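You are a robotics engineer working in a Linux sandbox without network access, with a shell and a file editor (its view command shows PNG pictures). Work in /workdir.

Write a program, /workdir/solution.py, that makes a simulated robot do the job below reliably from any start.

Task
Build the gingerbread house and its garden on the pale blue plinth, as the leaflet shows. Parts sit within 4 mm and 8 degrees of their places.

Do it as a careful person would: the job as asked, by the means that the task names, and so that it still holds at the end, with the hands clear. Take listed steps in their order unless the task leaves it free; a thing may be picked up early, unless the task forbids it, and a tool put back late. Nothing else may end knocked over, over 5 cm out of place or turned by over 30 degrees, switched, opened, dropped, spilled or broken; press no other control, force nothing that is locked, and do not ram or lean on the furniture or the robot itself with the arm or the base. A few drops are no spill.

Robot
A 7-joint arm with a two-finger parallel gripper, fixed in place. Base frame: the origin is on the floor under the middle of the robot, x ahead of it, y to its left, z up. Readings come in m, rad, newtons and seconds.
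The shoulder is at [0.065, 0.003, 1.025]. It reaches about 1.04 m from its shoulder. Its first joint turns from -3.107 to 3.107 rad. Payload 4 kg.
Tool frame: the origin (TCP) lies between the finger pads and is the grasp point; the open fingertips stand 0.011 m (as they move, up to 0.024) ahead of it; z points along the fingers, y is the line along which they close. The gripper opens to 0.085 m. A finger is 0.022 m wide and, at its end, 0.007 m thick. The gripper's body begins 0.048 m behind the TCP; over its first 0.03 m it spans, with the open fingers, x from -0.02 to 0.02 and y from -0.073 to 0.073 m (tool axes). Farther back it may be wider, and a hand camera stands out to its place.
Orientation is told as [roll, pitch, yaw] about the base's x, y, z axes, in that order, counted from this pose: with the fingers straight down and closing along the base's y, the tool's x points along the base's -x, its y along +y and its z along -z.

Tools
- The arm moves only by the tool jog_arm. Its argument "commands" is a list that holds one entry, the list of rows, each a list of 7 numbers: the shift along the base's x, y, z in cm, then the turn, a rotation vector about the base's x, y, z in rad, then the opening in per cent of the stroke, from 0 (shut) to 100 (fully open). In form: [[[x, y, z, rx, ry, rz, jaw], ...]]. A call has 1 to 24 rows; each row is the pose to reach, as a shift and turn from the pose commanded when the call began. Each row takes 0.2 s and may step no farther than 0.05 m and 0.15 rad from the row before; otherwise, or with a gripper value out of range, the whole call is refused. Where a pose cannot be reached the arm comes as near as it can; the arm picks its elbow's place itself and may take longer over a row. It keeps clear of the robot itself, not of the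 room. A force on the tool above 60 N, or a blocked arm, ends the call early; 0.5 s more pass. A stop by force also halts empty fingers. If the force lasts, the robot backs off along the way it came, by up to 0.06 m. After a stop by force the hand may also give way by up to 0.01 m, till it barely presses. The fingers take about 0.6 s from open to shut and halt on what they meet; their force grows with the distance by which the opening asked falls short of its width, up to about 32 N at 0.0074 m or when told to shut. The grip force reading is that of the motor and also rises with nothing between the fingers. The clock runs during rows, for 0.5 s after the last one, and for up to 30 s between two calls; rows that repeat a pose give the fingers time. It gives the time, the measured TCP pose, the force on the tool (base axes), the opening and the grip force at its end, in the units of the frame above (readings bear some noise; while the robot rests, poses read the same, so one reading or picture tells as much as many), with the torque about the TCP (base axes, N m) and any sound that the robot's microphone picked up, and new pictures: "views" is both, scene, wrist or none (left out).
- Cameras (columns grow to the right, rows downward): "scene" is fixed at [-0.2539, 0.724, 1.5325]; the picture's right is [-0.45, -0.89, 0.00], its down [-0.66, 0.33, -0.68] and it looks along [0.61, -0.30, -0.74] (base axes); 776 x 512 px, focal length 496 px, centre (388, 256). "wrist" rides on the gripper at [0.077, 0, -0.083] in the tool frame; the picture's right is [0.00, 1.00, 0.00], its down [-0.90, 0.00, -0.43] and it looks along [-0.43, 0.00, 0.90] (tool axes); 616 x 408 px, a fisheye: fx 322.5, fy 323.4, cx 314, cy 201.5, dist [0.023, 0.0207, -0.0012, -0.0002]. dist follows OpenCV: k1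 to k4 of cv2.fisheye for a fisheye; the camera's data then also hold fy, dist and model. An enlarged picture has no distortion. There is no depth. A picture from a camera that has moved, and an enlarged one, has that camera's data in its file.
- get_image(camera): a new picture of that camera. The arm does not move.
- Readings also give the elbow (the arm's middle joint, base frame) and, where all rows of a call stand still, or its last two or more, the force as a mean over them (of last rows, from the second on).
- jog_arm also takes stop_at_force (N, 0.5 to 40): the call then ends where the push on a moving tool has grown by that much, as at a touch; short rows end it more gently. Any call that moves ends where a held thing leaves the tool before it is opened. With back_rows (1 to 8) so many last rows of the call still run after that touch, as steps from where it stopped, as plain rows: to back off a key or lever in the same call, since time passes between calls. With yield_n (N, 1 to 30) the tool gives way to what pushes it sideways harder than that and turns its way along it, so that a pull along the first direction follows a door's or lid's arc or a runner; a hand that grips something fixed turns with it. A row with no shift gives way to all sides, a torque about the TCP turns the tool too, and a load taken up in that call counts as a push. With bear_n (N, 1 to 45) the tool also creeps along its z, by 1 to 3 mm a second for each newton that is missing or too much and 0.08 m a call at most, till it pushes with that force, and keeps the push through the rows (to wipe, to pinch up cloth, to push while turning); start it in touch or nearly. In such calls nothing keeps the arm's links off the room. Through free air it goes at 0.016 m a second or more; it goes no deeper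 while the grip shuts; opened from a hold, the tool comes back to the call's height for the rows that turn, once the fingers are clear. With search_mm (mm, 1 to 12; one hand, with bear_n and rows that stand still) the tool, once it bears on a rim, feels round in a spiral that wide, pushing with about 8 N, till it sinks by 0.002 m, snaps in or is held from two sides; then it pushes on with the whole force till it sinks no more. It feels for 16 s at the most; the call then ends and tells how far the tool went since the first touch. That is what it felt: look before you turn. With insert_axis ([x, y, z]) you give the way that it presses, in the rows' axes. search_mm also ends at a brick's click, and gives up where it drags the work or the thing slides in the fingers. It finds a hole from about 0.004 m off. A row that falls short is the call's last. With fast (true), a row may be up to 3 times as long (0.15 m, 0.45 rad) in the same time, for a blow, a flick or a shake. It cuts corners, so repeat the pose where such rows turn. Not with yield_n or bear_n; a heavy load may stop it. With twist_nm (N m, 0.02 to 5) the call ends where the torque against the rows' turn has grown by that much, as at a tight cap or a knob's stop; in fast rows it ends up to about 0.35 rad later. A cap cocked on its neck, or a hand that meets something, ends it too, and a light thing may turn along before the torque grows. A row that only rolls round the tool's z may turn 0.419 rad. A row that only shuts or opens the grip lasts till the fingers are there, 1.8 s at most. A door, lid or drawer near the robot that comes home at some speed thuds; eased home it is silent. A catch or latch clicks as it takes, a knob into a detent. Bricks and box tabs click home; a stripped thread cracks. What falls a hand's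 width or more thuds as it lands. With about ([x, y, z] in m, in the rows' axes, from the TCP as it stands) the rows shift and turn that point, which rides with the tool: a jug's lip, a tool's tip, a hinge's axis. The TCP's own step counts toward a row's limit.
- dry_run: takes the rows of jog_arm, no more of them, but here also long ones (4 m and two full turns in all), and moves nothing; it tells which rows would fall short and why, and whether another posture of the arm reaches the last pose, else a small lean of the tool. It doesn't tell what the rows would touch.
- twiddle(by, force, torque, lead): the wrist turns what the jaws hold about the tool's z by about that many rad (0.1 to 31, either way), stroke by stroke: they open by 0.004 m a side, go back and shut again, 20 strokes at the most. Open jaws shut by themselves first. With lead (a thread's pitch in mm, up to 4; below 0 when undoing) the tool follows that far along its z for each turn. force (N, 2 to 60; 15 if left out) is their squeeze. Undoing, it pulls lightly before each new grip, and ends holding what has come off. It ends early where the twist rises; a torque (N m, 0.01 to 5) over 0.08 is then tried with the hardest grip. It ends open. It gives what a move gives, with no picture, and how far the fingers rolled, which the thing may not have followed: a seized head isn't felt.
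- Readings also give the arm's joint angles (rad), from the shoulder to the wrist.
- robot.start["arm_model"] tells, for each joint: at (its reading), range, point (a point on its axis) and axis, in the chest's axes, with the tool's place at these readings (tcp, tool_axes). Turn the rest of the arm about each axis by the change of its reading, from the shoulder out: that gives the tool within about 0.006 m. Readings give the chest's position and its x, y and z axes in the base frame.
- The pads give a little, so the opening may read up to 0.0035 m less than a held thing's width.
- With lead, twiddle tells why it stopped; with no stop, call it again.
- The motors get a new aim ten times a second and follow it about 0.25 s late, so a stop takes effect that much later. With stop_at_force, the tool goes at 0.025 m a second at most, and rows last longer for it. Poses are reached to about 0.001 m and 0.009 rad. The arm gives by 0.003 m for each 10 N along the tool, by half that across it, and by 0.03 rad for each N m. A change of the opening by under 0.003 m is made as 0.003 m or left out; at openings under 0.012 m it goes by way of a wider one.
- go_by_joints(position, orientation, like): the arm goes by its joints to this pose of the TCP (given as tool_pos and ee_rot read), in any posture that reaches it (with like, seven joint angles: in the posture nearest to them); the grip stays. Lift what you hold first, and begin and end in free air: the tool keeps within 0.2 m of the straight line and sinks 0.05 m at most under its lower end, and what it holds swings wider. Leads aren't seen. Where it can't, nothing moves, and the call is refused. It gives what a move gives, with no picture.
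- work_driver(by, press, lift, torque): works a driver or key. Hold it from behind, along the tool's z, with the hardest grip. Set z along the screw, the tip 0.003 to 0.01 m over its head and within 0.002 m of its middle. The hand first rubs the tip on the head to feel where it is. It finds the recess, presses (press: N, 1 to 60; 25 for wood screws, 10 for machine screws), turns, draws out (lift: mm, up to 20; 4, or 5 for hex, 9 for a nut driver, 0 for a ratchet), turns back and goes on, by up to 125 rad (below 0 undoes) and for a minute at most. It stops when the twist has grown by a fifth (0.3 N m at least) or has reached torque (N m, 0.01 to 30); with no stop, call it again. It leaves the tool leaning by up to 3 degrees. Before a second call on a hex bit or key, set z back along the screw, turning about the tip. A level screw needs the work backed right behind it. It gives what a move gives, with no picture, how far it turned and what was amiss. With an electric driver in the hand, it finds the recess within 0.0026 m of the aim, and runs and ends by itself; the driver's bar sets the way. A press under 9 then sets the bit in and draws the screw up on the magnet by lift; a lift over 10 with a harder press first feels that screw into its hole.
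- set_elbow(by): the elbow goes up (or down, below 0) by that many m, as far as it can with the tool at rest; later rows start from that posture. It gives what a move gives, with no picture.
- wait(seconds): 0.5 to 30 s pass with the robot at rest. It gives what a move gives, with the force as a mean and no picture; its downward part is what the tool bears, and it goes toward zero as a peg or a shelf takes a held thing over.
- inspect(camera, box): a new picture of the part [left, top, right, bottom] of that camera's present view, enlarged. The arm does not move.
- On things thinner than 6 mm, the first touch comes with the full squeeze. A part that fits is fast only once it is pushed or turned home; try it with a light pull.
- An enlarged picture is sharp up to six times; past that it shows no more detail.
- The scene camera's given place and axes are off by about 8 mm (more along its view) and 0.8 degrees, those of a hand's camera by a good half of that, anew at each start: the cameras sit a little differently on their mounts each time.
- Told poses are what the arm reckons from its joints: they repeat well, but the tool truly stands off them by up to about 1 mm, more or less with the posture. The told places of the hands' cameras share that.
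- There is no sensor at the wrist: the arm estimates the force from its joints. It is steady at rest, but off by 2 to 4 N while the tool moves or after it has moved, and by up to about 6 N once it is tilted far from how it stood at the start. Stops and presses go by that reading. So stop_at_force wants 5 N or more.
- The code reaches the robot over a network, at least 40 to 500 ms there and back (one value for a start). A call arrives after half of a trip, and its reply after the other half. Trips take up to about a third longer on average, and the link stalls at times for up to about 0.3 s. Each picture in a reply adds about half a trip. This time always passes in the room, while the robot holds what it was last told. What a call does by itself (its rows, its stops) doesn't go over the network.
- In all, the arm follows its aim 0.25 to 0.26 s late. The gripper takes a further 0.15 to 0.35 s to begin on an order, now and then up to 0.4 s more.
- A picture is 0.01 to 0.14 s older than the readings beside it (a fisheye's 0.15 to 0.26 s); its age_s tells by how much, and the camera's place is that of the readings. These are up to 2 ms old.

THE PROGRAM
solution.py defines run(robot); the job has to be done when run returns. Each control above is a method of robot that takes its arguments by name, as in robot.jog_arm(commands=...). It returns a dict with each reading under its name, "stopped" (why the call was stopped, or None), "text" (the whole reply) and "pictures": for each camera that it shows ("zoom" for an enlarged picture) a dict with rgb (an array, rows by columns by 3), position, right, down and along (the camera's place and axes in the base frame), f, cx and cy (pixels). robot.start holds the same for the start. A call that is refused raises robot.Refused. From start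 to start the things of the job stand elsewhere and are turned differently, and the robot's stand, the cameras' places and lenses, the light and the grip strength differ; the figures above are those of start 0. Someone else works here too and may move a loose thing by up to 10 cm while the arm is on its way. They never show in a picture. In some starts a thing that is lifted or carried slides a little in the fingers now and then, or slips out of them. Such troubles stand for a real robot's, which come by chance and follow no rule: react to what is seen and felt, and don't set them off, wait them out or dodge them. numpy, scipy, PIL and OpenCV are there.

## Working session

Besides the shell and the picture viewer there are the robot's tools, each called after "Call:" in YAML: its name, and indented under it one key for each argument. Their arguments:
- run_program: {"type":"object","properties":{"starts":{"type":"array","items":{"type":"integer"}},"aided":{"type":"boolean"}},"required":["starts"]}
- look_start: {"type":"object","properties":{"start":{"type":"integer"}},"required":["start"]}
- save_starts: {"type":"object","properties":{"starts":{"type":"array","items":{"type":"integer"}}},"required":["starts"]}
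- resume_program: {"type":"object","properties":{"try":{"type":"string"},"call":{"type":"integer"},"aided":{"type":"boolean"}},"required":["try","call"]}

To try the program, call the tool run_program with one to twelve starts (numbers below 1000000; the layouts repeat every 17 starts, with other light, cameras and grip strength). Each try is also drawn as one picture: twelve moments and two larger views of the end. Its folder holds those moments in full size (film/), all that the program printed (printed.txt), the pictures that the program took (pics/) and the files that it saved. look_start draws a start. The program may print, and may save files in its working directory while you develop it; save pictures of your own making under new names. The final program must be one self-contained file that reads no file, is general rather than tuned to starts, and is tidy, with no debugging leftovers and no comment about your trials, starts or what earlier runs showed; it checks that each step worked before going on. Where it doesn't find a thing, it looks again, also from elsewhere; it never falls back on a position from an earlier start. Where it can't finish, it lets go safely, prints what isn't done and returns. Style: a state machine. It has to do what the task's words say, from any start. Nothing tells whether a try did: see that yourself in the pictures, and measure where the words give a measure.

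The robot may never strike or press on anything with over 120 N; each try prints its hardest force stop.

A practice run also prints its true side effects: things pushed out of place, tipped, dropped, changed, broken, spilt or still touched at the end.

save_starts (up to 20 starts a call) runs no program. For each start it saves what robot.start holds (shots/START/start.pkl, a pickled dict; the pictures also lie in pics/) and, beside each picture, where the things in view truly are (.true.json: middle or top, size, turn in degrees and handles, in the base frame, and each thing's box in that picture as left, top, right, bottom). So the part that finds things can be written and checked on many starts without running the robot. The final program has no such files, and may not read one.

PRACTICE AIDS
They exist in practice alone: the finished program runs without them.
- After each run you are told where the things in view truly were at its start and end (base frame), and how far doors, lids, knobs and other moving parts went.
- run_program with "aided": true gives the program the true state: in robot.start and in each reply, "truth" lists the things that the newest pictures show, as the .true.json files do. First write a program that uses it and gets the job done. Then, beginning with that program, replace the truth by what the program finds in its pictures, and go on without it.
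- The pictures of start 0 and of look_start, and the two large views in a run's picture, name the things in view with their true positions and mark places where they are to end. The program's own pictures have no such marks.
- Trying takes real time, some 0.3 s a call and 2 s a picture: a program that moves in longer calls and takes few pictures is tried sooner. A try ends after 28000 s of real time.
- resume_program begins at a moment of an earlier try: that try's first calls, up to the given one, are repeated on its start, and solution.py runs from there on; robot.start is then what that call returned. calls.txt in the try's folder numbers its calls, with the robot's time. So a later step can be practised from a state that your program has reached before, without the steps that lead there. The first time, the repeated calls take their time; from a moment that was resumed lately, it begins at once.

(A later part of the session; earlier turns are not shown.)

View /workdir/runs/036_start66/film.png

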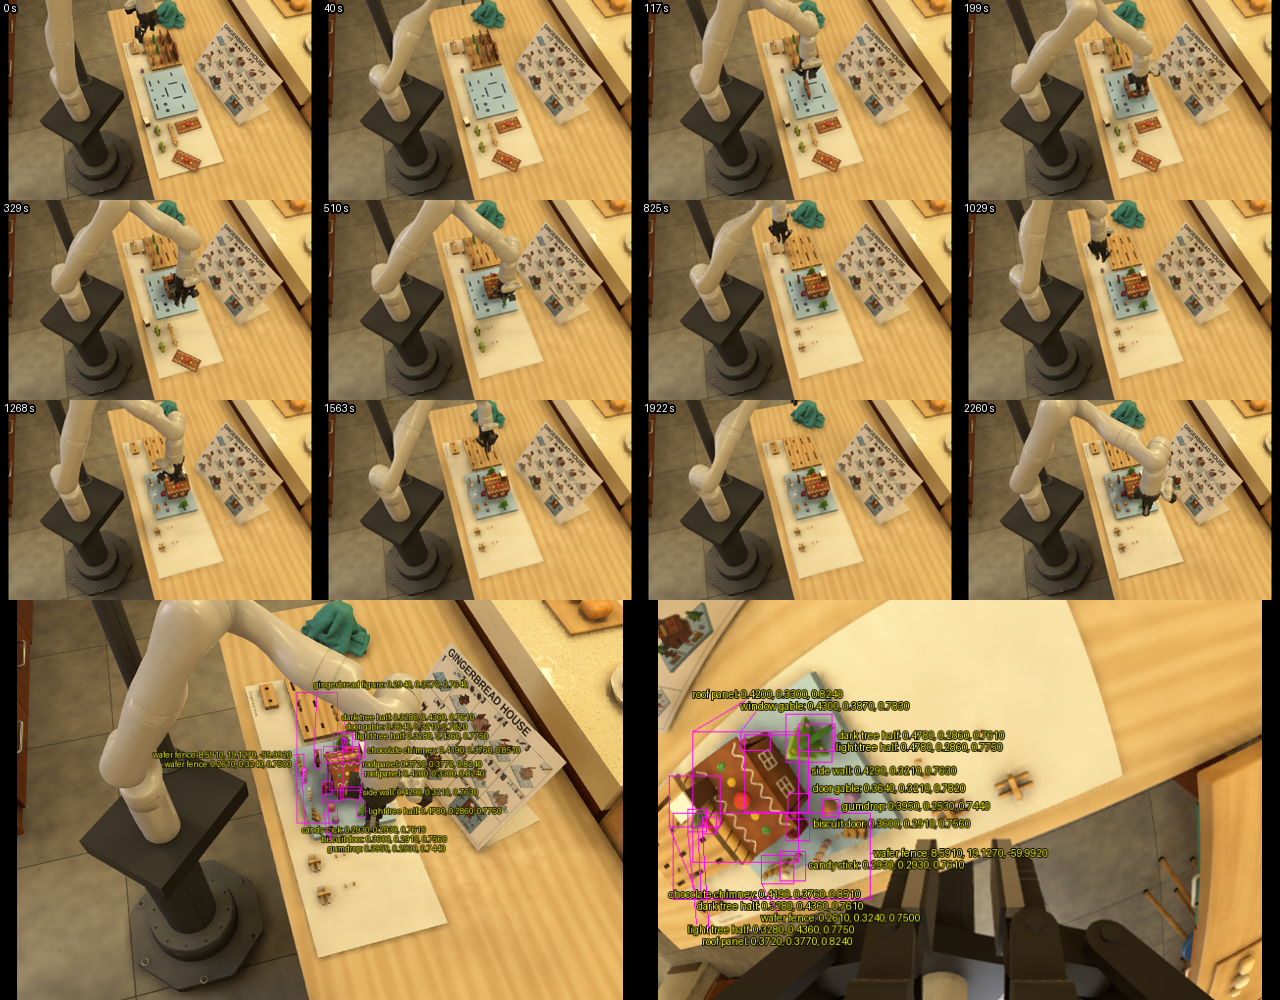

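```bash
cd /workdir; sed -n 858,882p runs/036_start66/calls.txt; ls runs/036_start66/pics | wc -l; cat dev/rw.py; cat dev/rl.py
```

```text
858 1156.4 s jog_arm
859 1159.0 s jog_arm
860 1159.8 s jog_arm
861 1160.0 s inspect
862 1160.2 s inspect
863 1165.3 s jog_arm
864 1166.3 s set_elbow
865 1167.1 s jog_arm
866 1167.3 s inspect
867 1170.3 s jog_arm
868 1171.2 s jog_arm
869 1171.3 s inspect
870 1173.7 s jog_arm
871 1176.1 s jog_arm
872 1179.5 s jog_arm
873 1180.4 s set_elbow
874 1181.9 s jog_arm
875 1182.7 s jog_arm
876 1182.9 s get_image
877 1183.2 s inspect
878 1183.4 s inspect
879 1185.3 s jog_arm
880 1187.0 s jog_arm
881 1187.9 s jog_arm
882 1188.0 s get_image
1178
"""rw.py RUN fits... : wrist views only, prior (magenta) and result"""
from rl import *
R=Run(sys.argv[1]);ims=[];o=dict(a.split('=') for a in sys.argv[2:] if '=' in a)
for k in [int(a) for a in sys.argv[2:] if '=' not in a]:
    b,V,prior,O,pv,r=R.fit(k)
    for v in V:
        if v.camera!='wrist': continue
        im=np.clip(v.rgb.astype(float)*float(o.get('g',1)),0,255).astype(np.uint8)
        if o.get('p'): im=draw(v,[b],im,(255,0,255),O)
        if not o.get('raw'): im=draw(v,[Body(b.shape,r.pose)],im,(0,255,255),O)
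        sc=int(o.get('s',380))/max(im.shape[:2]);ims.append(label(cv2.resize(im,None,fx=sc,fy=sc,interpolation=cv2.INTER_AREA),f'{k} {R.fits[k]["who"]} q{r.quality:.2f}'))
save('m.png',ims,int(o.get('c',4)))
from ld import *
import _all
class Run:
    def __init__(s,name):
        s.dir=glob.glob(f'/workdir/runs/{name}*')[0];s.L=pickle.load(open(s.dir+'/log.pkl','rb'))
        s.files=[f for f in sorted(glob.glob(s.dir+'/pics/*.png'),key=lambda f:int(os.path.basename(f).split('_')[0])) if not os.path.basename(f).startswith('000_')]
        s.kit=s.L['snaps'][-1]['kit'] if s.L['snaps'] else None;s.fits=s.L['fits']
    def rgb(s,i):
        d=s.L['views'][i]
        for k in sorted(range(len(s.files)),key=lambda k:abs(k-(d['n']-1)))[:6]:
            im=cv2.imread(s.files[k])[:,:,::-1].copy()
            if int(im.sum())==d['sum']: return im
        raise KeyError(i)
    def view(s,i,pose=None,white=None,tool=None):
        d=s.L['views'][i];v=View.__new__(View);v.rgb=s.rgb(i);v.pose=d['pose'] if pose is None else pose
        v.focal,v.centre,v.fisheye=d['focal'],d['centre'],d['fisheye'];v.size=np.array(v.rgb.shape[1::-1]);v.white=d['white'] if white is None else white
        v.shade=d.get("shade",0);v.camera=d['camera'];v.blockers=[Body(hand(round(d['width']),v.camera=='scene'),d['tool'] if tool is None else tool)]
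        if v.camera=='scene':
            a=Arm.__new__(Arm);a.shoulder=d['shoulder'];a.elbow=d['elbow'];a.pose=d['tool'];v.blockers+=a.links()
        return v
    def fit(s,k):
        f=s.fits[k];sh=lambda n:eval(n,vars(_all))
        return Body(sh(f['shape']),f['pose']),[s.view(*v) for v in f['views']],f['prior'],[Body(sh(n),p) for n,p in f['others']],f['pivot'],Fit(*f['result'][:2])
def show(d): return f"{(d[:3]/MM).round(1)}{(d[3:]/DEG).round(1)}"
def label(im,t): cv2.putText(im,t,(4,16),0,.5,(0,0,0),3);cv2.putText(im,t,(4,16),0,.5,(255,255,255),1);return im
def rect(v,plane,x0,x1,y0,y1,s=6,grid=10,outl=()):
    xs=np.arange(x0*s,x1*s)/s*MM;ys=np.arange(y1*s,y0*s,-1)/s*MM
    im=v.flattened(v.rgb,plane,xs,ys)[0].copy()
    for x in range(-200,200,grid):
        for y in range(-200,200,grid): cv2.drawMarker(im,(int((x-x0)*s),int((y1-y)*s)),(255,255,255) if x and y else (0,255,255),cv2.MARKER_CROSS,5)
    for o in outl: cv2.polylines(im,[((np.array(o)-[x0,y1])*[s,-s]*16).astype(np.int32)],True,(0,255,255),1,cv2.LINE_AA,4)
    return im
if __name__=='__main__':
    R=Run(sys.argv[1]);ims=[];o=dict(a.split('=') for a in sys.argv[2:] if '=' in a)
    for k in [int(a) for a in sys.argv[2:] if '=' not in a]:
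        b,V,prior,O,pv,r=R.fit(k)
        for v in V:
            im=v.rgb.copy()
            if o.get('p'): im=draw(v,[b],im,(255,0,255),O)
            if not o.get('raw'): im=draw(v,[Body(b.shape,r.pose)],im,(0,255,255),O)
            if o.get('h'): im=draw(v,v.blockers[:1],im,(255,255,0)) 
            sc=int(o.get('s',440))/max(im.shape[:2]);ims.append(label(cv2.resize(im,None,fx=sc,fy=sc,interpolation=cv2.INTER_AREA),f'{k} {R.fits[k]["who"]} q{r.quality:.2f}'))
    save('m.png',ims,int(o.get('c',4 if len(ims)>6 else 3 if len(ims)!=4 else 2)))
```

```bash
cd /workdir; cat src/i_builder.py
```

```text
# ---------------------------------------------------------------------------------------------------- the job

PLINTH_TOP = np.array(list(itertools.product(range(-95, 96, 10), range(-130, 131, 10), [0]))) * MM
GENTLY = {"speed": 0.025, "stop_at_force": 12}
NUDGES = [(0, 0), (0, 0), (0, -0.9), (0, 0.9), (1.4, 0), (-1.4, 0)]
FOUND = 0.3
MOST_ATTEMPTS = 8


class Builder:
    """The state machine.  Each state is a method that does one step, checks it, and returns the next state."""

    def __init__(self, robot):
        self.robot = robot
        self.arm = Arm(robot)
        self.cameras = Cameras(robot, self.arm)
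        self.kit = self.bench = self.planner = None
        self.part = self.plan = None
        self.holding, self.held_width, self.anchor = False, None, None
        self.drift, self.plinth_in_doubt = np.eye(4), False
        self.attempts, self.tries = collections.Counter(), collections.Counter()

    def run(self):
        state = self.find_kit
        while state is not None:
            try:
                state = state()
            except (Stopped, self.robot.Refused) as trouble:
                state = functools.partial(self.recover, trouble)

    def again(self, what, most):
        """Counts one more try at something, and tells whether that is still allowed."""
        self.tries[what] += 1
        return self.tries[what] <= most

    # ------------------------------------------------------------------------------------------------ helpers

    def heading_of(self, point):
        x, y, _ = point - self.arm.shoulder
        return math.atan2(y, x)

    def stand_by(self, heading):
        """Brings the tool high over the table, toward a heading, with the elbow up."""
        side = -math.copysign(1, self.arm.joints[6])
        for reach, twist in itertools.product((0.44, 0.5), (1.2, 0.6, 2.0, -1.2)):
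            goal = frame(self.arm.shoulder + [reach * math.cos(heading), reach * math.sin(heading), 0.03],
                         turn(UP * (heading + side * twist)) @ DOWN)
            with contextlib.suppress(self.robot.Refused):
                return self.arm.swing(goal)
        return self.arm.travel(self.arm.course(self.arm.aim, goal))

    def go(self, goal):
        """Takes the hand up, across and down to a pose, clear of everything."""
        first, *arch = self.planner.crossing(goal, self.part if self.holding else None)
        if first[2, 3] > self.arm.aim[2, 3] + 1 * MM:
            self.arm.move(first)
        self.arm.travel(arch)
        if np.linalg.norm(arch[-1][:3, 3] - goal[:3, 3]) > 0.1 * MM:
            self.arm.move(goal)

    def balance(self, camera, views):
        """Takes the plinth's blue as the reference for a camera's colours."""
        points, bodies = placed(self.kit, PLINTH_TOP), self.bench.part_bodies() if self.bench else ()
        pixels = [view.project(points[view.sees(points, bodies)]) for view in views]
        logs = [view.sample(view.logs, seen[None])[0] for view, seen in zip(views, pixels) if len(seen)]
        self.cameras.whites[camera] = np.median(np.vstack(logs), 0)
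        for view in views:
            view.white = self.cameras.whites[camera]

    def look_around(self, target, distance, count, part=None):
        """Wrist pictures of a point from several sides; enlarged ones if they are of a part."""
        views = []
        for tool in self.planner.viewpoints(target, distance, count, part):
            self.go(tool)
            self.arm.rest()
            views.append(self.cameras.whole("wrist") if part is None else self.close_up("wrist", part.body, 0.02))
        return views

    def close_up(self, camera, body, margin=0.012):
        """An enlarged picture of a body, which may lie in the hand's shadow."""
        corners = box(*zip(body.shape.low - margin, body.shape.high + margin))
        view = self.cameras.close_up(camera, placed(body.pose, corners))
        view.shade = 1.0
        return view

    def close_ups(self, body):
        return [self.close_up(camera, body) for camera in ("wrist", "scene") if self.cameras.whites[camera] is not None]

    def track(self, part, views, pivot, usual, possible, limit=math.inf):
        return track(part.body, views, self.bench.bodies(part), pivot, spread(*usual), spread(*possible), limit)

    # ------------------------------------------------------------------------------------------------ getting ready

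    def find_kit(self):
        """Finds the plinth roughly, in the scene camera's picture or else in the wrist camera's."""
        heading = self.heading_of(self.arm.pose[:3, 3])
        for camera, change in (("scene", None), ("scene", 0.8), ("wrist", None), ("scene", -0.8), ("wrist", None)):
            if change is not None:
                self.stand_by(heading + change)
            result = find_plinth(self.cameras.whole(camera), self.arm.shoulder, range(0, 360, 5))
            if result.quality > 0.68:
                self.kit = result.pose
                return self.calibrate
        return self.finish

    def calibrate(self):
        """Looks at the plinth from five sides, to learn just where it is and how the wrist camera sits."""
        self.stand_by(self.heading_of(self.arm.pose[:3, 3]))
        side, tools, views, plinths = -math.copysign(1, self.arm.joints[6]), [], [], []
        for heading, tilt in ((90, 0.15), (70, 0.7), (180, 0.3), (-90, 0.15), (-70, 0.7)):
            middle = self.kit[:3, 3]
            tool = self.cameras.tool_for(middle, 0.29, self.heading_of(middle) + side * heading * DEG, tilt)
            self.arm.travel(self.arm.course(self.arm.aim, tool))
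            self.arm.rest()
            view = self.cameras.whole("wrist")
            result = fit(Body(PLINTH, self.kit), [view], spread(6, 6, 6, 1, 1, 1))
            if result.quality < 0.68:
                yaw = round(math.atan2(self.kit[1, 0], self.kit[0, 0]) / DEG)
                result = find_plinth(view, self.arm.shoulder, (yaw - 3, yaw, yaw + 3))
            result = fit(Body(PLINTH, result.pose), [view], spread(2, 2, 2, 0.7, 0.7, 0.7))
            if result.quality > 0.68:
                self.kit = result.pose
                tools.append(view.pose @ inverse(self.cameras.mount))
                views.append(view)
                plinths.append(result.pose)
        residual = math.inf
        if len(views) > 3:
            error, self.kit, residual = calibrate(tools, views, plinths, self.cameras.mount)
        if residual > 1 * MM:
            return self.find_kit if self.again("calibration", 2) else self.finish
        self.cameras.errors["wrist"] = error
        for view in views:
            view.pose = view.pose @ error
        self.balance("wrist", views)
        self.bench = Bench(self.kit)
        self.planner = Planner(self.arm, self.cameras, self.bench)
        return functools.partial(self.survey, views)

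    def register_scene(self):
        """Learns from the plinth how the scene camera sits, if it now has a good view of it."""
        view = self.close_up("scene", self.bench.plinth, 0.025)
        bodies, top = self.bench.part_bodies(), placed(self.kit, PLINTH_TOP)
        yaw = round(math.atan2(self.kit[1, 0], self.kit[0, 0]) / DEG)
        result = find_plinth(view, self.arm.shoulder, (yaw - 3, yaw, yaw + 3))
        result = fit(Body(PLINTH, result.pose), [view], spread(2, 2, 4, 0.7, 0.7, 0.7))
        correction = self.kit @ inverse(result.pose)
        view.pose, told = correction @ view.pose, view.pose
        if result.quality > 0.65 and view.sees(top, bodies).mean() > 0.75:
            self.cameras.errors["scene"] = self.cameras.errors["scene"] @ inverse(told) @ view.pose
            self.balance("scene", [view])

    def survey(self, views=()):
        """Looks over the whole table for the parts that lie loose."""
        views = list(views)
        for side in (1, -1):
            views += self.look_around(self.bench.point(0, side * 330, MAT_Z), 0.38, 2)
            if self.cameras.whites["scene"] is None:
                self.register_scene()
            if self.cameras.whites["scene"] is not None:
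                far_side = self.kit @ at(y=-side * 300)
                views.append(self.cameras.close_up("scene", placed(far_side, box(210, 230, 20) * MM)))
        for part in self.bench.parts:
            if part.pose is None:
                merit, pose = self.bench.locate(part, views)
                part.pose = pose if merit > FOUND else None
        return self.choose

    def follow_plinth(self, views):
        """Measures the plinth again, since it may have been pushed."""
        bench = self.bench
        for _ in range(2):
            merit, pose = track(bench.plinth, views, bench.part_bodies(), bench.plinth.pose,
                                spread(3, 3, 0.01, 0.001, 0.001, 1), spread(15, 15, 0.01, 0.001, 0.001, 5.5))
            if merit > 0.2 and farthest_shift(PLINTH, bench.plinth.pose, pose) > 1.5 * MM:
                bench.move_plinth(pose)

    def check_plinth(self):
        """Looks from three sides whether the plinth is still where it was."""
        self.plinth_in_doubt = False
        self.follow_plinth(self.look_around(self.bench.plinth.middle, 0.3, 3))
        return self.choose

    # ------------------------------------------------------------------------------------------------ one part

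    def choose(self):
        """Takes up the first part that is not in its place yet."""
        if self.plinth_in_doubt:
            return self.check_plinth
        self.part = next((part for part in self.bench.parts if not part.done), None)
        if self.part is None:
            return self.review
        self.tries.clear()
        self.attempts[self.part.name] += 1
        if self.attempts[self.part.name] > MOST_ATTEMPTS:
            return self.finish
        if self.part.pose is None:
            return self.search
        return self.reach if self.part.home is not None and self.attempts[self.part.name] == 1 else self.examine

    def search(self, around=None):
        """Looks for the part near a point, and then all over the table."""
        part, bench, finding = self.part, self.bench, NOTHING
        part.pose = None
        if around is not None:
            around = bench.ground(around)
            views = self.look_around(around, 0.3, 3)
            finding = best_of([bench.locate(part, views, around), bench.seated(part, views)])
        if finding.merit < FOUND:
            distance = 0.3 + 0.03 * (self.attempts[part.name] % 3)
            views = [view for y in (-430, -220, 0, 220, 430)
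                     for view in self.look_around(bench.point(0, y, 0), distance, 2)]
            finding = best_of([finding, bench.locate(part, views), bench.seated(part, views)])
        if finding.merit < part.seen:
            return self.choose
        part.pose = finding.pose
        return self.examine

    def examine(self):
        """Measures the part from close by, from two sides."""
        part, bench, place = self.part, self.bench, self.part.body.middle
        views = self.look_around(place, 0.2, 2, part)
        finding = bench.settled(part, self.track(part, views, frame(place), (2, 2, 2, 3.5, 3.5, 4), (4, 4, 2, 4, 4, 8)))
        if finding.merit < 0.6:
            finding = best_of([finding, bench.at_rest(part, views, bench.ground(place)), bench.seated(part, views)])
        if finding.merit < (FOUND if part.home is None and self.tries["search"] < 2 else part.seen):
            part.misses.append(place)
            return functools.partial(self.search, place) if self.again("search", 3) else self.choose
        part.pose = finding.pose
        if np.linalg.norm(part.body.middle - place) > 15 * MM and self.again("examine", 3):
            return self.examine
        part.done = bench.sits_right(part)
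        return self.choose if part.done else self.reach

    def sight_part(self):
        """Measures the part under the hand again, and tells the finding."""
        self.arm.rest()
        views, pivot = [self.close_up("wrist", self.part.body)], frame(self.part.body.middle)
        return self.track(self.part, views, pivot, (1.2, 1.2, 0.5, 1, 1, 2), (4, 4, 0.5, 1, 1, 5))

    def reach(self):
        """Plans the part's move, or first the removal of what rests on it, and brings the open fingers down."""
        part = self.part = self.bench.topmost(self.part)
        self.plan = self.planner.removal(part) if part.done else self.planner.plan(part)
        if self.plan is None:
            return self.choose
        part.pose, self.arm.opening = self.plan.pick.pose, self.plan.pick.opening
        self.go(raised(part.pose @ self.plan.grasp.pose, 45))
        merit, pose = self.sight_part()
        moved = farthest_shift(part.shape, part.pose, pose)
        if merit > part.seen:
            part.pose = pose
        if merit < part.seen or moved > 6 * MM:
            return self.examine if self.again("reach", 3) else self.choose
        tool = part.pose @ self.plan.grasp.pose
        self.arm.move(raised(tool, 32), tool, **GENTLY)
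        return self.grip

    def grip(self):
        """Closes the fingers on the part, no harder than it needs."""
        part, arm, grip = self.part, self.arm, self.plan.grasp.grip
        merit, pose = self.sight_part()
        if merit > part.seen:
            if np.linalg.norm(pose[:3, 3] - part.pose[:3, 3]) > 5 * MM:
                return self.let_go
            part.pose = pose
        for count, shortfall in enumerate(grip.shortfalls):
            if count:
                arm.grip(grip.width + 6)
            arm.grip(grip.width - shortfall)
            if arm.squeeze > grip.firm * (1 - 0.12 * count) and arm.width < grip.width + 2.5:
                part.held, part.done = inverse(arm.pose) @ part.pose, False
                self.holding, self.held_width, self.anchor = True, arm.width, part.held
                if part.home is not None and self.attempts[part.name] == 1 and not self.tries:
                    part.home[:2, 3] = (inverse(self.kit) @ part.pose)[:2, 3]
                return self.lift
        return self.let_go

    def lift(self):
        """Lifts the part out of its slot or off the table."""
        start = self.arm.aim
        if self.arm.feel(raised(start, 32), GENTLY["speed"], GENTLY["stop_at_force"]):
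            return self.carry
        if not self.sight_held():
            return self.lost
        self.arm.feel(start, 0.02, 6)
        return self.let_go

    def carry(self):
        """Carries the part to where its way into its place begins."""
        self.go(self.plan.place.route[0] @ inverse(self.part.held))
        return self.approach

    def sight_plinth(self):
        """Measures over the plinth how far the tool truly stands off its told pose."""
        plinth = self.bench.plinth
        pose, quality = fit(plinth, [self.cameras.whole("wrist")], spread(0.7, 0.7, 0.7, 0.1, 0.1, 0.2),
                            self.bench.part_bodies())
        self.plinth_in_doubt |= quality < 0.3 or farthest_shift(PLINTH, plinth.pose, pose) > 3 * MM
        return plinth.pose @ inverse(pose) if quality > 0.4 else np.eye(4)

    def sight_held(self):
        """Measures the part in the hand, and tells whether it is still held.

        Each fit starts from where the part was gripped or has last clearly slid to, so that errors don't add up.
        Between the pads a part turns, or slides up or down, much more readily than it slides sideways.
        """
        part, arm, grip = self.part, self.arm, self.plan.grasp.grip
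        arm.rest()
        self.drift = self.sight_plinth() if self.plan.final else np.eye(4)
        tool = self.drift @ arm.pose
        part.pose = tool @ self.anchor
        views = self.close_ups(part.body)
        views[0].pose = self.drift @ views[0].pose
        for view in views:
            view.blockers[0].pose = tool
        usual, possible = np.array([(0.5, 0.4, 1.5, 0.7, 2, 1.2), (2.2, 0.5, 4, 0.7, 6, 1.5)]) * grip.play
        pads = tool @ at(z=fingertip(grip.width) - 8, pitch=math.atan2(-tool[2, 0], -tool[2, 2]) / DEG)
        merit, pose = self.track(part, views, pads, usual, possible, 3.5)
        change = motion_of(inverse(part.pose) @ pose)
        slid = np.linalg.norm(change[:3]) > 2.5 * MM or np.linalg.norm(change[3:]) > 3 * DEG
        if merit > 0.8 * part.seen:
            part.held = inverse(tool) @ pose
            self.anchor = part.held if slid else self.anchor
        part.pose = tool @ part.held
        return arm.squeeze > 0.9 or merit > part.seen and (arm.squeeze > 0.4 or not slid)

    def tool_at(self, pose):
        """The pose to tell the arm for the held part to be at a pose."""
        return inverse(self.drift) @ pose @ inverse(self.part.held)

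    def approach(self):
        """Brings the part right over its place."""
        if not self.sight_held():
            return self.lost
        for pose in self.plan.place.route:
            self.arm.move(self.tool_at(pose), speed=0.06, stop_at_force=12)
        return self.align

    def align(self):
        """Measures the part over its place until it stands true."""
        if not self.sight_held():
            return self.lost
        if self.arm.width > self.held_width + 1.2:
            raise Stopped(f"the {self.part.name} is caught and pries the fingers open")
        entry = self.tool_at(self.plan.place.route[-1])
        miss = motion_of(inverse(entry @ self.part.held) @ self.arm.pose @ self.part.held)
        if (np.linalg.norm(miss[:2]) > 1.2 * MM or np.linalg.norm(miss[3:]) > 2 * DEG) and self.again("align", 8):
            self.arm.move(entry, **GENTLY)
            return self.align
        return self.insert

    def headroom(self, pose):
        """How many mm short of a pose the held part must stay for the fingers to keep off everything."""
        fingers, bodies = hand(round(self.arm.width), False), self.bench.bodies(self.part)
        return next((rise for rise in range(6) if gaps([Body(fingers, raised(pose, rise) @ inverse(self.part.held))],
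                                                       bodies, MM).min() > 0), 6)

    def insert(self):
        """Lets the part down by stages, checking at each that it has gone in and not stayed on a rim."""
        place, (x, y) = self.plan.place, NUDGES[self.tries["level miss"]]
        goal = place.goal @ at(x + np.clip(1.3 * self.tries["tilted miss"], -2.6, 2.6), y)
        self.arm.move(self.tool_at(raised(goal, place.stages[0] - 1.5)), **GENTLY)
        for height in place.stages[1:]:
            target = raised(goal, height + self.headroom(raised(goal, height)))
            tool = shifted(self.arm.aim, (self.tool_at(target) - self.arm.aim)[2, 3] * UP)
            self.arm.feel(tool, 0.012, 8)
            if not self.sight_held():
                return self.lost
            held_back = height != place.stages[-1] and (self.arm.pose - tool)[2, 3] > 3 * MM
            if held_back or (inverse(target) @ self.part.pose)[2, 3] > 3 * MM:
                return self.withdraw
        return self.release

    def withdraw(self):
        """Lifts a part that did not go in, for another try: toward its lower end, if the other stayed on a rim."""
        tilt = motion_of(inverse(self.plan.place.goal) @ self.part.pose)[4]
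        self.tries.update({"tilted miss": np.sign(tilt)} if abs(tilt) > 2.5 * DEG else {"level miss": 1})
        retry = self.again("insert", len(NUDGES) - 1)
        if not retry and not self.plan.final:
            return self.release
        rise = (self.tool_at(self.plan.place.route[-1]) - self.arm.aim)[2, 3]
        self.arm.move(shifted(self.arm.aim, max(0.0, rise + 1 * MM) * UP), speed=0.03)
        return self.align if retry else self.set_aside

    def release(self):
        """Opens the fingers and draws them off the part."""
        place = self.plan.place
        self.part.pose, self.holding = place.goal, False
        self.arm.grip(place.opening)
        self.arm.move(shifted(self.arm.aim, place.retreat), speed=0.05, stop_at_force=12)
        return self.check if self.plan.final else self.choose

    def confirm(self, part, views):
        """Measures a part that should be in its place, and notes whether it is."""
        finding = self.track(part, views, part.pose, (1.2, 1.2, 1.2, 2, 2, 2), (3, 3, 3, 3, 3, 3))
        merit, pose = best_of([finding, self.bench.seated(part, views)]) if part.kind.wedges else finding
        part.pose = pose if merit > part.seen else part.pose
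        part.done = merit > 2 * part.seen and self.bench.sits_right(part)

    def check(self):
        """Looks whether the part has stayed in its place."""
        self.arm.rest()
        self.confirm(self.part, self.close_ups(self.part.body))
        if not self.part.done:
            self.beware(self.plan.place.goal)
        return self.choose

    # ------------------------------------------------------------------------------------------------ trouble

    def beware(self, pose):
        """Bears in mind that the present grasp did not work with the part at a pose."""
        self.part.mishaps.append(pose @ self.plan.grasp.pose)

    def back_out(self):
        """Takes a held part that is over or in its place back along its way in."""
        entry, *way_out = map(self.tool_at, self.plan.place.route[::-1])
        x, y, rise = (entry - self.arm.aim)[:3, 3]
        if math.hypot(x, y) < 8 * MM and rise > -8 * MM:
            self.arm.move(shifted(self.arm.aim, max(0.0, rise) * UP), *way_out, **GENTLY)

    def let_go(self):
        """Opens the fingers where they are, and lifts them clear."""
        self.holding = False
        self.beware(self.plan.pick.pose)
        self.arm.grip(self.plan.pick.opening)
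        self.arm.move(raised(self.arm.aim, 50), speed=0.05)
        return self.choose

    def lost(self):
        """The part has left the fingers."""
        print(f"the {self.part.name} has left the fingers")
        self.holding, self.part.pose, place = False, None, self.arm.pose[:3, 3]
        self.arm.grip(self.plan.place.opening)
        self.arm.move(raised(self.arm.aim, 45), speed=0.05, stop_at_force=12)
        return functools.partial(self.search, place)

    def set_aside(self):
        """Takes a part that will not go into its place to the rack or to a free spot, for a new grasp."""
        self.beware(self.plan.place.goal)
        self.back_out()
        place = self.planner.refuge(self.part, self.plan.grasp)
        if place is None:
            return self.finish
        self.plan = self.plan._replace(place=place, final=False)
        self.tries.clear()
        return self.carry

    def recover(self, trouble):
        """After a move that ended early: backs off, and goes on from what the hand then holds."""
        print(f"stopped: {trouble}")
        if not self.again("recovery", 6):
            return self.finish
        if self.holding and not self.sight_held():
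            return self.lost
        if not self.holding and self.plan is not None:
            self.arm.opening = max(self.arm.opening, self.plan.place.opening)
        self.arm.back_off()
        if self.bench is None:
            return self.find_kit
        if self.part is None and not any(part.done for part in self.bench.parts):
            return self.survey
        if self.holding:
            self.back_out()
            return self.set_aside if self.tries["recovery"] > 2 and self.plan.final else self.carry
        if self.plan is not None and self.part is not None:
            self.beware(self.plan.pick.pose)
        return self.choose

    # ------------------------------------------------------------------------------------------------ the end

    def review(self):
        """Looks over the house from several sides, and takes up again whatever is no longer in its place."""
        self.attempts["review"] += 1
        if self.attempts["review"] > 2:
            return self.finish
        views = [view for y in (-60, 60) for view in self.look_around(self.bench.point(0, y, 25), 0.26, 3)]
        self.follow_plinth(views)
        for part in self.bench.parts:
            if part.home is None or self.bench.topmost(part) is part:
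                self.confirm(part, views)
        return self.finish if all(part.done for part in self.bench.parts) else self.choose

    def finish(self):
        """Leaves the hand empty and clear of the house, and tells what is not done."""
        with contextlib.suppress(Stopped, self.robot.Refused):
            if self.holding:
                bottom = placed(self.arm.pose @ self.part.held, self.part.shape.corners)[:, 2].min()
                drop = bottom - self.bench.ground(self.arm.pose[:3, 3])[2]
                self.arm.feel(shifted(self.arm.aim, -drop * UP), 0.02, 5)
                self.holding = False
                self.arm.grip(self.plan.place.opening)
                self.arm.move(raised(self.arm.aim, 50), speed=0.05)
        with contextlib.suppress(Stopped, self.robot.Refused):
            for tool in self.planner.viewpoints(self.bench.point(-60, -250, 0), 0.36, 1) if self.planner else ():
                self.go(tool)
        missing = [part.name for part in (self.bench.parts if self.bench else parts_in_order()) if not part.done]
        print(f"not done: {', '.join(missing)}" if missing else "the house and its garden are built")


def run(robot):
    Builder(robot).run()
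```

```bash
cd /workdir/dev; python rl.py 036_start66 238 239 241 243 248 250 251 253 c=4 s=380
```

```text
(no output)
```

View /workdir/dev/pics/m.png

```text
The path /workdir/dev/pics/m.png does not exist. Please provide a valid path.
```

```bash
cd /workdir; cat src/f_parts.py; grep -n "FENCE" src/*.py
```

```text
# ---------------------------------------------------------------------------------------------------- the parts

# A grip is a width in mm, how many mm short of it the jaws are driven at each try, the force that then holds,
# and how freely the part may shift in it, along and about the axes of the pads.
Grip = collections.namedtuple("Grip", "width shortfalls firm play", defaults=[1.0])
Grasp = collections.namedtuple("Grasp", "pose grip cost")
# Twins are turns that leave a part the same, rests the ways it can lie, stages the heights by which it is let down,
# and wedges the ways it can stick in the mouth of its socket.
Kind = collections.namedtuple("Kind", "shape colour grasps twins rests stages wedges", defaults=[()])

# Plates break, and gumdrops and the wafer roll dent in a hard grip, so the jaws only just close on them.
# A candy stick is hard to see between the fingers, but bears a grip in which it hardly shifts.
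PLATE_GRIP = Grip(PLATE, (0.85,) * 5, 2.4)
GUMDROP_GRIP = Grip(18, (1.2, 1.4, 1.4, 1.5, 1.6), 2.2, (0.35, 1, 1, 1, 0.35, 1))
CANDY_GRIP = Grip(10, (3.0, 3.5, 4.0), 9.0, 0.25)
ROLL_GRIP = Grip(14, (0.95, 1.05, 1.1, 1.1, 3.4), 0.8)
KNOB_GRIP = Grip(18, (2.0, 2.5, 3.0), 6.5)
CHIMNEY_FACE_GRIP, CHIMNEY_SIDE_GRIP = (Grip(width, (1.5, 2.0, 2.5), 5.5) for width in (22, 36))
TAB_STAGES = (TAB_DEPTH + 4, TAB_DEPTH - 5, 0)
GUMDROP_DEPTH = 13.0


def grasps(grip, heights, leans=(0,), across=0, offsets=(0,), past=0, cost=0.0):
    """Ways to hold a part with a grip.

    The fingertips reach `past` mm beyond one of the heights, best the first; the tool leans in the plane of its pads.
    """
    return [Grasp(at(yaw=across) @ at(x=offset, z=height, pitch=lean) @ at(yaw=side, roll=180)
                  @ at(z=past - fingertip(grip.width)), grip,
                  cost + min(3.0, (lean / 30) ** 2) + abs(height - heights[0]) / 5 + abs(offset) / 25)
            for height, lean, offset, side in itertools.product(
                heights, sorted({sign * lean for lean in leans for sign in (1, -1)}), offsets, (0, 180))]


def spins(count):
    return [at(yaw=360 * k / count) for k in range(count)]


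def plate_kind(shape, colour, heights, twins=1, stages=TAB_STAGES, offsets=(0,)):
    holds = grasps(PLATE_GRIP, heights, (0, 12, 22, 32, 42), offsets=offsets)
    return Kind(shape, colour, holds, spins(twins), [at(roll=90)], stages)


def gumdrop_kind(shape, colour):
    holds = (grasps(GUMDROP_GRIP, (12,), (0, 12)) + grasps(GUMDROP_GRIP, (10.5,), (24, 35, 48, 56))
             + grasps(GUMDROP_GRIP, (12,), (72, 90, 108), past=3))
    return Kind(shape, colour, holds, spins(24), [at(), at(pitch=90)], (GUMDROP_DEPTH + 4, GUMDROP_DEPTH - 8.5),
                [spin @ at(z=GUMDROP_DEPTH, pitch=29) @ at(z=-3) for spin in spins(10)])


WALLS = plate_kind(WALL, "ginger", (29, 35), 2, offsets=(0, 8, -8, 16, -16, 26, -26))
DARK_TREES = plate_kind(DARK_TREE, "fir", (26, 30), 2)
LIGHT_TREES = plate_kind(LIGHT_TREE, "lime", (51.5, 54), 2, (54, 43, 18, 0))
FENCES = plate_kind(FENCE, "wafer", (6, 10), 2)
CANDIES = Kind(CANDY, "icing", grasps(CANDY_GRIP, (24,), (0, 15, 30)) + grasps(CANDY_GRIP, (32,), (64,), past=-0.8),
               spins(24), [at(pitch=90)], TAB_STAGES)
PANELS = Kind(PANEL, "ginger", [grasp for across, cost in ((0, 0), (45, 0.8), (90, 1.2), (135, 0.8))
                                for height, lean in ((7.5, 0), (10, 15), (12.5, 30))
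                                for grasp in grasps(KNOB_GRIP, (height,), (lean,), across, cost=cost + lean / 12)],
              spins(2), [at()], (16, 0))
ROLLS = Kind(ROLL, "wafer", [grasp for height, lean in ((-3, 0), (-2, 12), (-0.5, 24), (1.5, 36))
                             for grasp in grasps(ROLL_GRIP, (height,), (lean,), offsets=(0, 14, -14, 28, -28))],
             [spin @ at(roll=angle) for spin in spins(2) for angle in (0, 11, -11)], [at()], (10, 0))
CHIMNEYS = Kind(CHIMNEY, "chocolate", grasps(CHIMNEY_FACE_GRIP, (20.5, 24), (0, 15, 45))
                + grasps(CHIMNEY_SIDE_GRIP, (20.5, 16), (0, 15, 45), 90, cost=0.3)
                + grasps(CHIMNEY_FACE_GRIP, (25,), (70, 90, 110, 135), past=2)
                + grasps(CHIMNEY_SIDE_GRIP, (20,), (70, 90, 110, 135, 180), 90, past=2),
                spins(2), [at(), at(roll=90), at(pitch=90), at(roll=180)], (23, 0))


def lying(shape, rest, place):
    """The pose of a shape that is turned as `rest` and lies on a level surface, with its middle over a place."""
    middle, lowest = placed(rest, shape.middle), placed(rest, shape.corners)[:, 2].min()
    return shifted(rest, place - [middle[0], middle[1], lowest])


class Part:
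    """One part of the house: where the kit offers it, where it belongs on the plinth, and where it is.

    A finding of it counts from the merit `seen` on; pale parts take on the plinth's blue and never rate high.
    `mishaps` are the tool's poses at which something went wrong, `misses` the places where it was sought in vain.
    """

    def __init__(self, name, kind, goal, home=None):
        self.name, self.kind, self.shape, self.goal, self.home = name, kind, kind.shape, goal, home
        self.pose, self.held, self.done = None, None, False
        self.seen = 0.09 if self.shape in (FENCE, CANDY) else 0.15
        self.mishaps, self.misses = [], []

    @property
    def body(self):
        return Body(self.shape, self.pose)


def parts_in_order():
    """The parts in the order of the leaflet's steps."""
    def racked(x, y):
        return at(x, y, 0, -90)

    def roof(side):
        return at(30, 0, RIDGE_Z, roll=-side * ROOF_SLOPE) @ at(y=side * 33.8)

    return [
        Part("door gable", plate_kind(DOOR_GABLE, "ginger", (63,)), at(-16, 0, 0, -90), racked(55, 235)),
        Part("window gable", plate_kind(WINDOW_GABLE, "ginger", (63,)), at(76, 0, 0, -90), racked(100, 235)),
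        Part("right wall", WALLS, at(30, -46.5), racked(55, 360)),
        Part("left wall", WALLS, at(30, 46.5), racked(100, 360)),
        Part("left roof panel", PANELS, roof(1)),
        Part("right roof panel", PANELS, roof(-1)),
        Part("ridge roll", ROLLS, at(30, 0, 99)),
        Part("chimney", CHIMNEYS, at(62, 0, 89, 90)),
        Part("right dark tree half", DARK_TREES, at(40, -106, 0, -90), racked(10, 285)),
        Part("left dark tree half", DARK_TREES, at(40, 106, 0, -90), racked(10, 370)),
        Part("left light tree half", LIGHT_TREES, at(40, 106), at(-120, -200, MAT_Z + 1, -90)),
        Part("right light tree half", LIGHT_TREES, at(40, -106), at(-120, -285, MAT_Z + 1, -90)),
        Part("door", plate_kind(DOOR, "crimson", (16, 20), 2, offsets=(0, 5, -5)), at(-40, -18), racked(10, 200)),
        Part("figure", plate_kind(FIGURE, "ginger", (28, 33)), at(-40, 75, 0, -90), racked(-35, 200)),
        Part("orange gumdrop", gumdrop_kind(ORANGE_GUMDROP, "orange"), at(-42, -70, -GUMDROP_DEPTH)),
        Part("purple gumdrop", gumdrop_kind(PURPLE_GUMDROP, "purple"), at(-42, -108, -GUMDROP_DEPTH)),
        Part("right candy stick", CANDIES, at(-86, -30), racked(-110, 330)),
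        Part("left candy stick", CANDIES, at(-86, 30), racked(-110, 380)),
        Part("right fence", FENCES, at(-86, -75, 0, -90), racked(-35, 285)),
        Part("left fence", FENCES, at(-86, 75, 0, -90), racked(-35, 370))]


# The table, the mat, the rack, the candy sticks' stand, the light trees' stands and the roll's cradle.
FIXTURES = [Shape([(corners, "wood") for corners in pieces]) for pieces in (
    [box((-400, 500), 900, (-60, TABLE_Z))], [box((-170, 130), 420, (TABLE_Z, MAT_Z))],
    [box((-55, 120), (165, 410), (MAT_Z, -1))], [box((-130, -90), (310, 400), (MAT_Z, -1))],
    [box(x, y, (MAT_Z, z)) + [-120, place, 0] for place in (-200, -285) for x, y, z in ((12, 3.5, 8), (10, 21, -11))],
    [box(2.5, 2.5, (MAT_Z, -12)) + [x, y, 0] for x in (-65, -45) for y in (-195, -275)])]


class Bench:
    """What is known of the kit on the table."""

    def __init__(self, kit):
        self.kit, self.parts = kit, parts_in_order()
        self.plinth = Body(PLINTH, kit)
        self.fixtures = [self.plinth] + [Body(shape, kit) for shape in FIXTURES]
        for part in self.parts:
            part.pose = None if part.home is None else kit @ part.home

    def point(self, x, y, z):
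        return placed(self.kit, np.array([x, y, z]) * MM)

    def goal(self, part):
        return self.plinth.pose @ part.goal

    def move_plinth(self, pose):
        """Notes that the plinth has slid to a pose, with all that stands on it."""
        for part in self.parts:
            if part.done:
                part.pose = pose @ inverse(self.plinth.pose) @ part.pose
        self.plinth.pose = pose

    def part_bodies(self, but=None):
        return [part.body for part in self.parts if part is not but and part.pose is not None]

    def bodies(self, but=None):
        return self.fixtures + self.part_bodies(but)

    def leaflet(self, behind=()):
        """The space that is left to the leaflet, which leans back behind the mat and behind the given points."""
        foot = max([130, *(placed(inverse(self.kit), point)[0] / MM + 12 for point in behind)])
        return Body(LEAFLET_SPACE, self.kit @ at(foot, 0, TABLE_Z))

    def ground(self, point):
        """The point on the plinth, the rack, the mat or the table that lies under or over a point."""
        x, y, _ = placed(inverse(self.kit), point)
        tops = [placed(self.kit, [x, y, body.shape.high[2]]) for body in self.fixtures[:5]]
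        solid = [top for top, body in zip(tops, self.fixtures) if body.distance(top[None], MM) < 0.5 * MM]
        return max([placed(self.kit, [x, y, TABLE_Z * MM]), *solid], key=lambda top: top[2])

    def sightings(self, part, views, around=None, count=5):
        """The places where the pictures best agree on a patch of the part's colour, over the table or near a point."""
        cell, others = 4 * MM, self.part_bodies(part)
        xs, ys = np.arange(-0.25, 0.28, cell), np.arange(-0.64, 0.64, cell)
        if around is not None:
            xs, ys = (np.arange(-0.16, 0.16, cell) + middle for middle in placed(inverse(self.kit), around)[:2])
        plane, votes, voters = self.kit @ at(z=-7), 0.0, 0.5
        for view in views:
            logs, inside = view.flattened(view.logs, plane, xs, ys)
            free = inside * view.flattened(view.free_of(others), plane, xs, ys)[0]
            votes, voters = votes + free * likeness(logs - view.white, part.kind.colour), voters + free
        size, grid = np.sort(part.shape.high - part.shape.low), np.stack(np.meshgrid(xs, ys), -1)
        chart = cv2.GaussianBlur(votes / voters, (0, 0), 0.25 * size[1] / cell)
        for _ in range(count):
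            strength, place = chart.max(), grid.reshape(-1, 2)[chart.argmax()]
            if strength < 0.06:
                return
            for _ in range(6):
                patch = np.linalg.norm(grid - place, axis=2) < part.shape.radius + 2 * cell
                place = np.average(grid[patch], 0, np.maximum(chart[patch] - 0.4 * strength, 1e-9))
            chart[patch | (chart == strength)] = 0
            yield self.ground(placed(plane, [*place, 0]))

    def measure(self, part, pose, views, mm):
        """Measures a part that may lie so many mm from a pose."""
        body = Body(part.shape, pose)
        finding = measure(body, views, self.bodies(part), spread(mm, mm, 2, 3.5, 3.5, 2 * mm), frame(body.middle))
        return self.settled(part, finding)

    def settled(self, part, finding):
        """A finding, brought onto the surface that the part lies on, unless the part may stick in its socket.

        One that has the part sunk into the plinth beside that socket counts for less.
        """
        (merit, pose), shape = finding, part.shape
        gap = gaps([Body(shape, pose)], self.fixtures[:5], 5 * MM).min()
        if abs(gap) < 4.5 * MM and np.linalg.norm((pose - self.goal(part))[:2, 3]) > 8 * MM:
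            pose = shifted(pose, -gap * UP)
        corners = placed(inverse(self.plinth.pose) @ pose, shape.corners)
        sunk = (PLINTH.distance(corners) < -1.5 * MM) & (shape.distance(placed(inverse(part.goal), corners)) > 3 * MM)
        return Finding(merit / 2 if sunk.any() else merit, levelled(shape, pose))

    def at_rest(self, part, views, place):
        """The best finding of a part near a place, in any of the ways that it can lie."""
        others, shape = self.bodies(part), part.shape
        views = [view for view in views if view.sees(place[None] + 10 * MM * UP, others)[0]]
        views = sorted(views, key=lambda view: np.linalg.norm(view.eye - place) / view.focal[0])[:5]
        steps = np.linspace(-1, 1, 5) * max(7 * MM, 0.2 * shape.radius)
        shifts, starts = np.array(list(itertools.product(steps, steps, [0]))), []
        for rest in part.kind.rests if views else ():
            poses = [lying(shape, spin @ rest, place) for spin in spins(24)]
            scores = np.array([agreement(Body(shape, pose), views, (), shifts) for pose in poses])
            starts += [shifted(poses[spin], shifts[scores[spin].argmax()]) for spin in np.argsort(-scores.max(1))[:3]]
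        return best_of(self.measure(part, start, views, 3.5) for start in starts)

    def seated(self, part, views):
        """The best finding of a part in its place in the kit or in the house, or wedged over that."""
        seats = [self.goal(part) @ way for way in (at(), *part.kind.wedges)]
        seats += [] if part.home is None else [self.kit @ part.home]
        return best_of(self.measure(part, seat, views, 2) for seat in seats)

    def locate(self, part, views, around=None):
        """The best finding of a part that lies loose, anywhere or near a point.

        A place at which a close look has not borne the part out counts only as a last resort.
        """
        def weighed(place):
            finding = self.at_rest(part, views, place)
            doubtful = any(np.linalg.norm((place - miss)[:2]) < 0.6 * part.shape.radius for miss in part.misses)
            return finding._replace(merit=min(finding.merit, 0.2)) if doubtful else finding

        return best_of(map(weighed, self.sightings(part, views, around)))

    def sits_right(self, part):
        """Whether a part is within what the task allows of its place, with some margin."""
        goal = self.goal(part)
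        miss = np.linalg.norm(part.body.middle - placed(goal, part.shape.middle))
        axes = [0] if part.shape is ROLL else [2] if len(part.kind.twins) > 2 else [0, 2]
        return miss < 3.4 * MM and all(abs(goal[:3, axis] @ part.pose[:3, axis]) > math.cos(7 * DEG) for axis in axes)

    def topmost(self, part):
        """The topmost of the placed parts that rest on a part and on each other, or else the part itself."""
        lifted = Body(part.shape, shifted(part.pose, 6 * MM * UP))
        resting = [other for other in self.parts[self.parts.index(part) + 1:]
                   if other.done and gaps([lifted], [other.body], MM)[0] < -2 * MM]
        return self.topmost(resting[-1]) if resting else part
src/b_kit.py:46:FENCE = plate("wafer", [[(27, 0), (27, 16)]],
src/f_parts.py:56:FENCES = plate_kind(FENCE, "wafer", (6, 10), 2)
src/f_parts.py:89:        self.seen = 0.09 if self.shape in (FENCE, CANDY) else 0.15
src/f_parts.py:124:        Part("right fence", FENCES, at(-86, -75, 0, -90), racked(-35, 285)),
src/f_parts.py:125:        Part("left fence", FENCES, at(-86, 75, 0, -90), racked(-35, 370))]
```

```bash
cd /workdir; grep -n "def save" -A6 dev/ld.py; ls -t pics/m.png dev/*.png 2>/dev/null
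```

```text
7:def save(f,ims,cols=3,scale=1):
8-    if scale!=1: ims=[cv2.resize(i,None,fx=scale,fy=scale,interpolation=cv2.INTER_AREA if scale<1 else cv2.INTER_CUBIC) for i in ims]
9-    W=max(i.shape[1] for i in ims);H=max(i.shape[0] for i in ims);M=np.zeros((H*((len(ims)+cols-1)//cols),W*min(cols,len(ims)),3),np.uint8)
10-    for k,i in enumerate(ims): M[(k//cols)*H:(k//cols)*H+i.shape[0],(k%cols)*W:(k%cols)*W+i.shape[1]]=i
11-    cv2.imwrite('/workdir/pics/'+f,M[:,:,::-1])
12-def draw(view,bodies,im=None,col=(0,255,255),others=(),s=1):
13-    if im is None: im=view.rgb.copy() if s==1 else cv2.resize(view.rgb,None,fx=s,fy=s,interpolation=cv2.INTER_CUBIC)
pics/m.png
```

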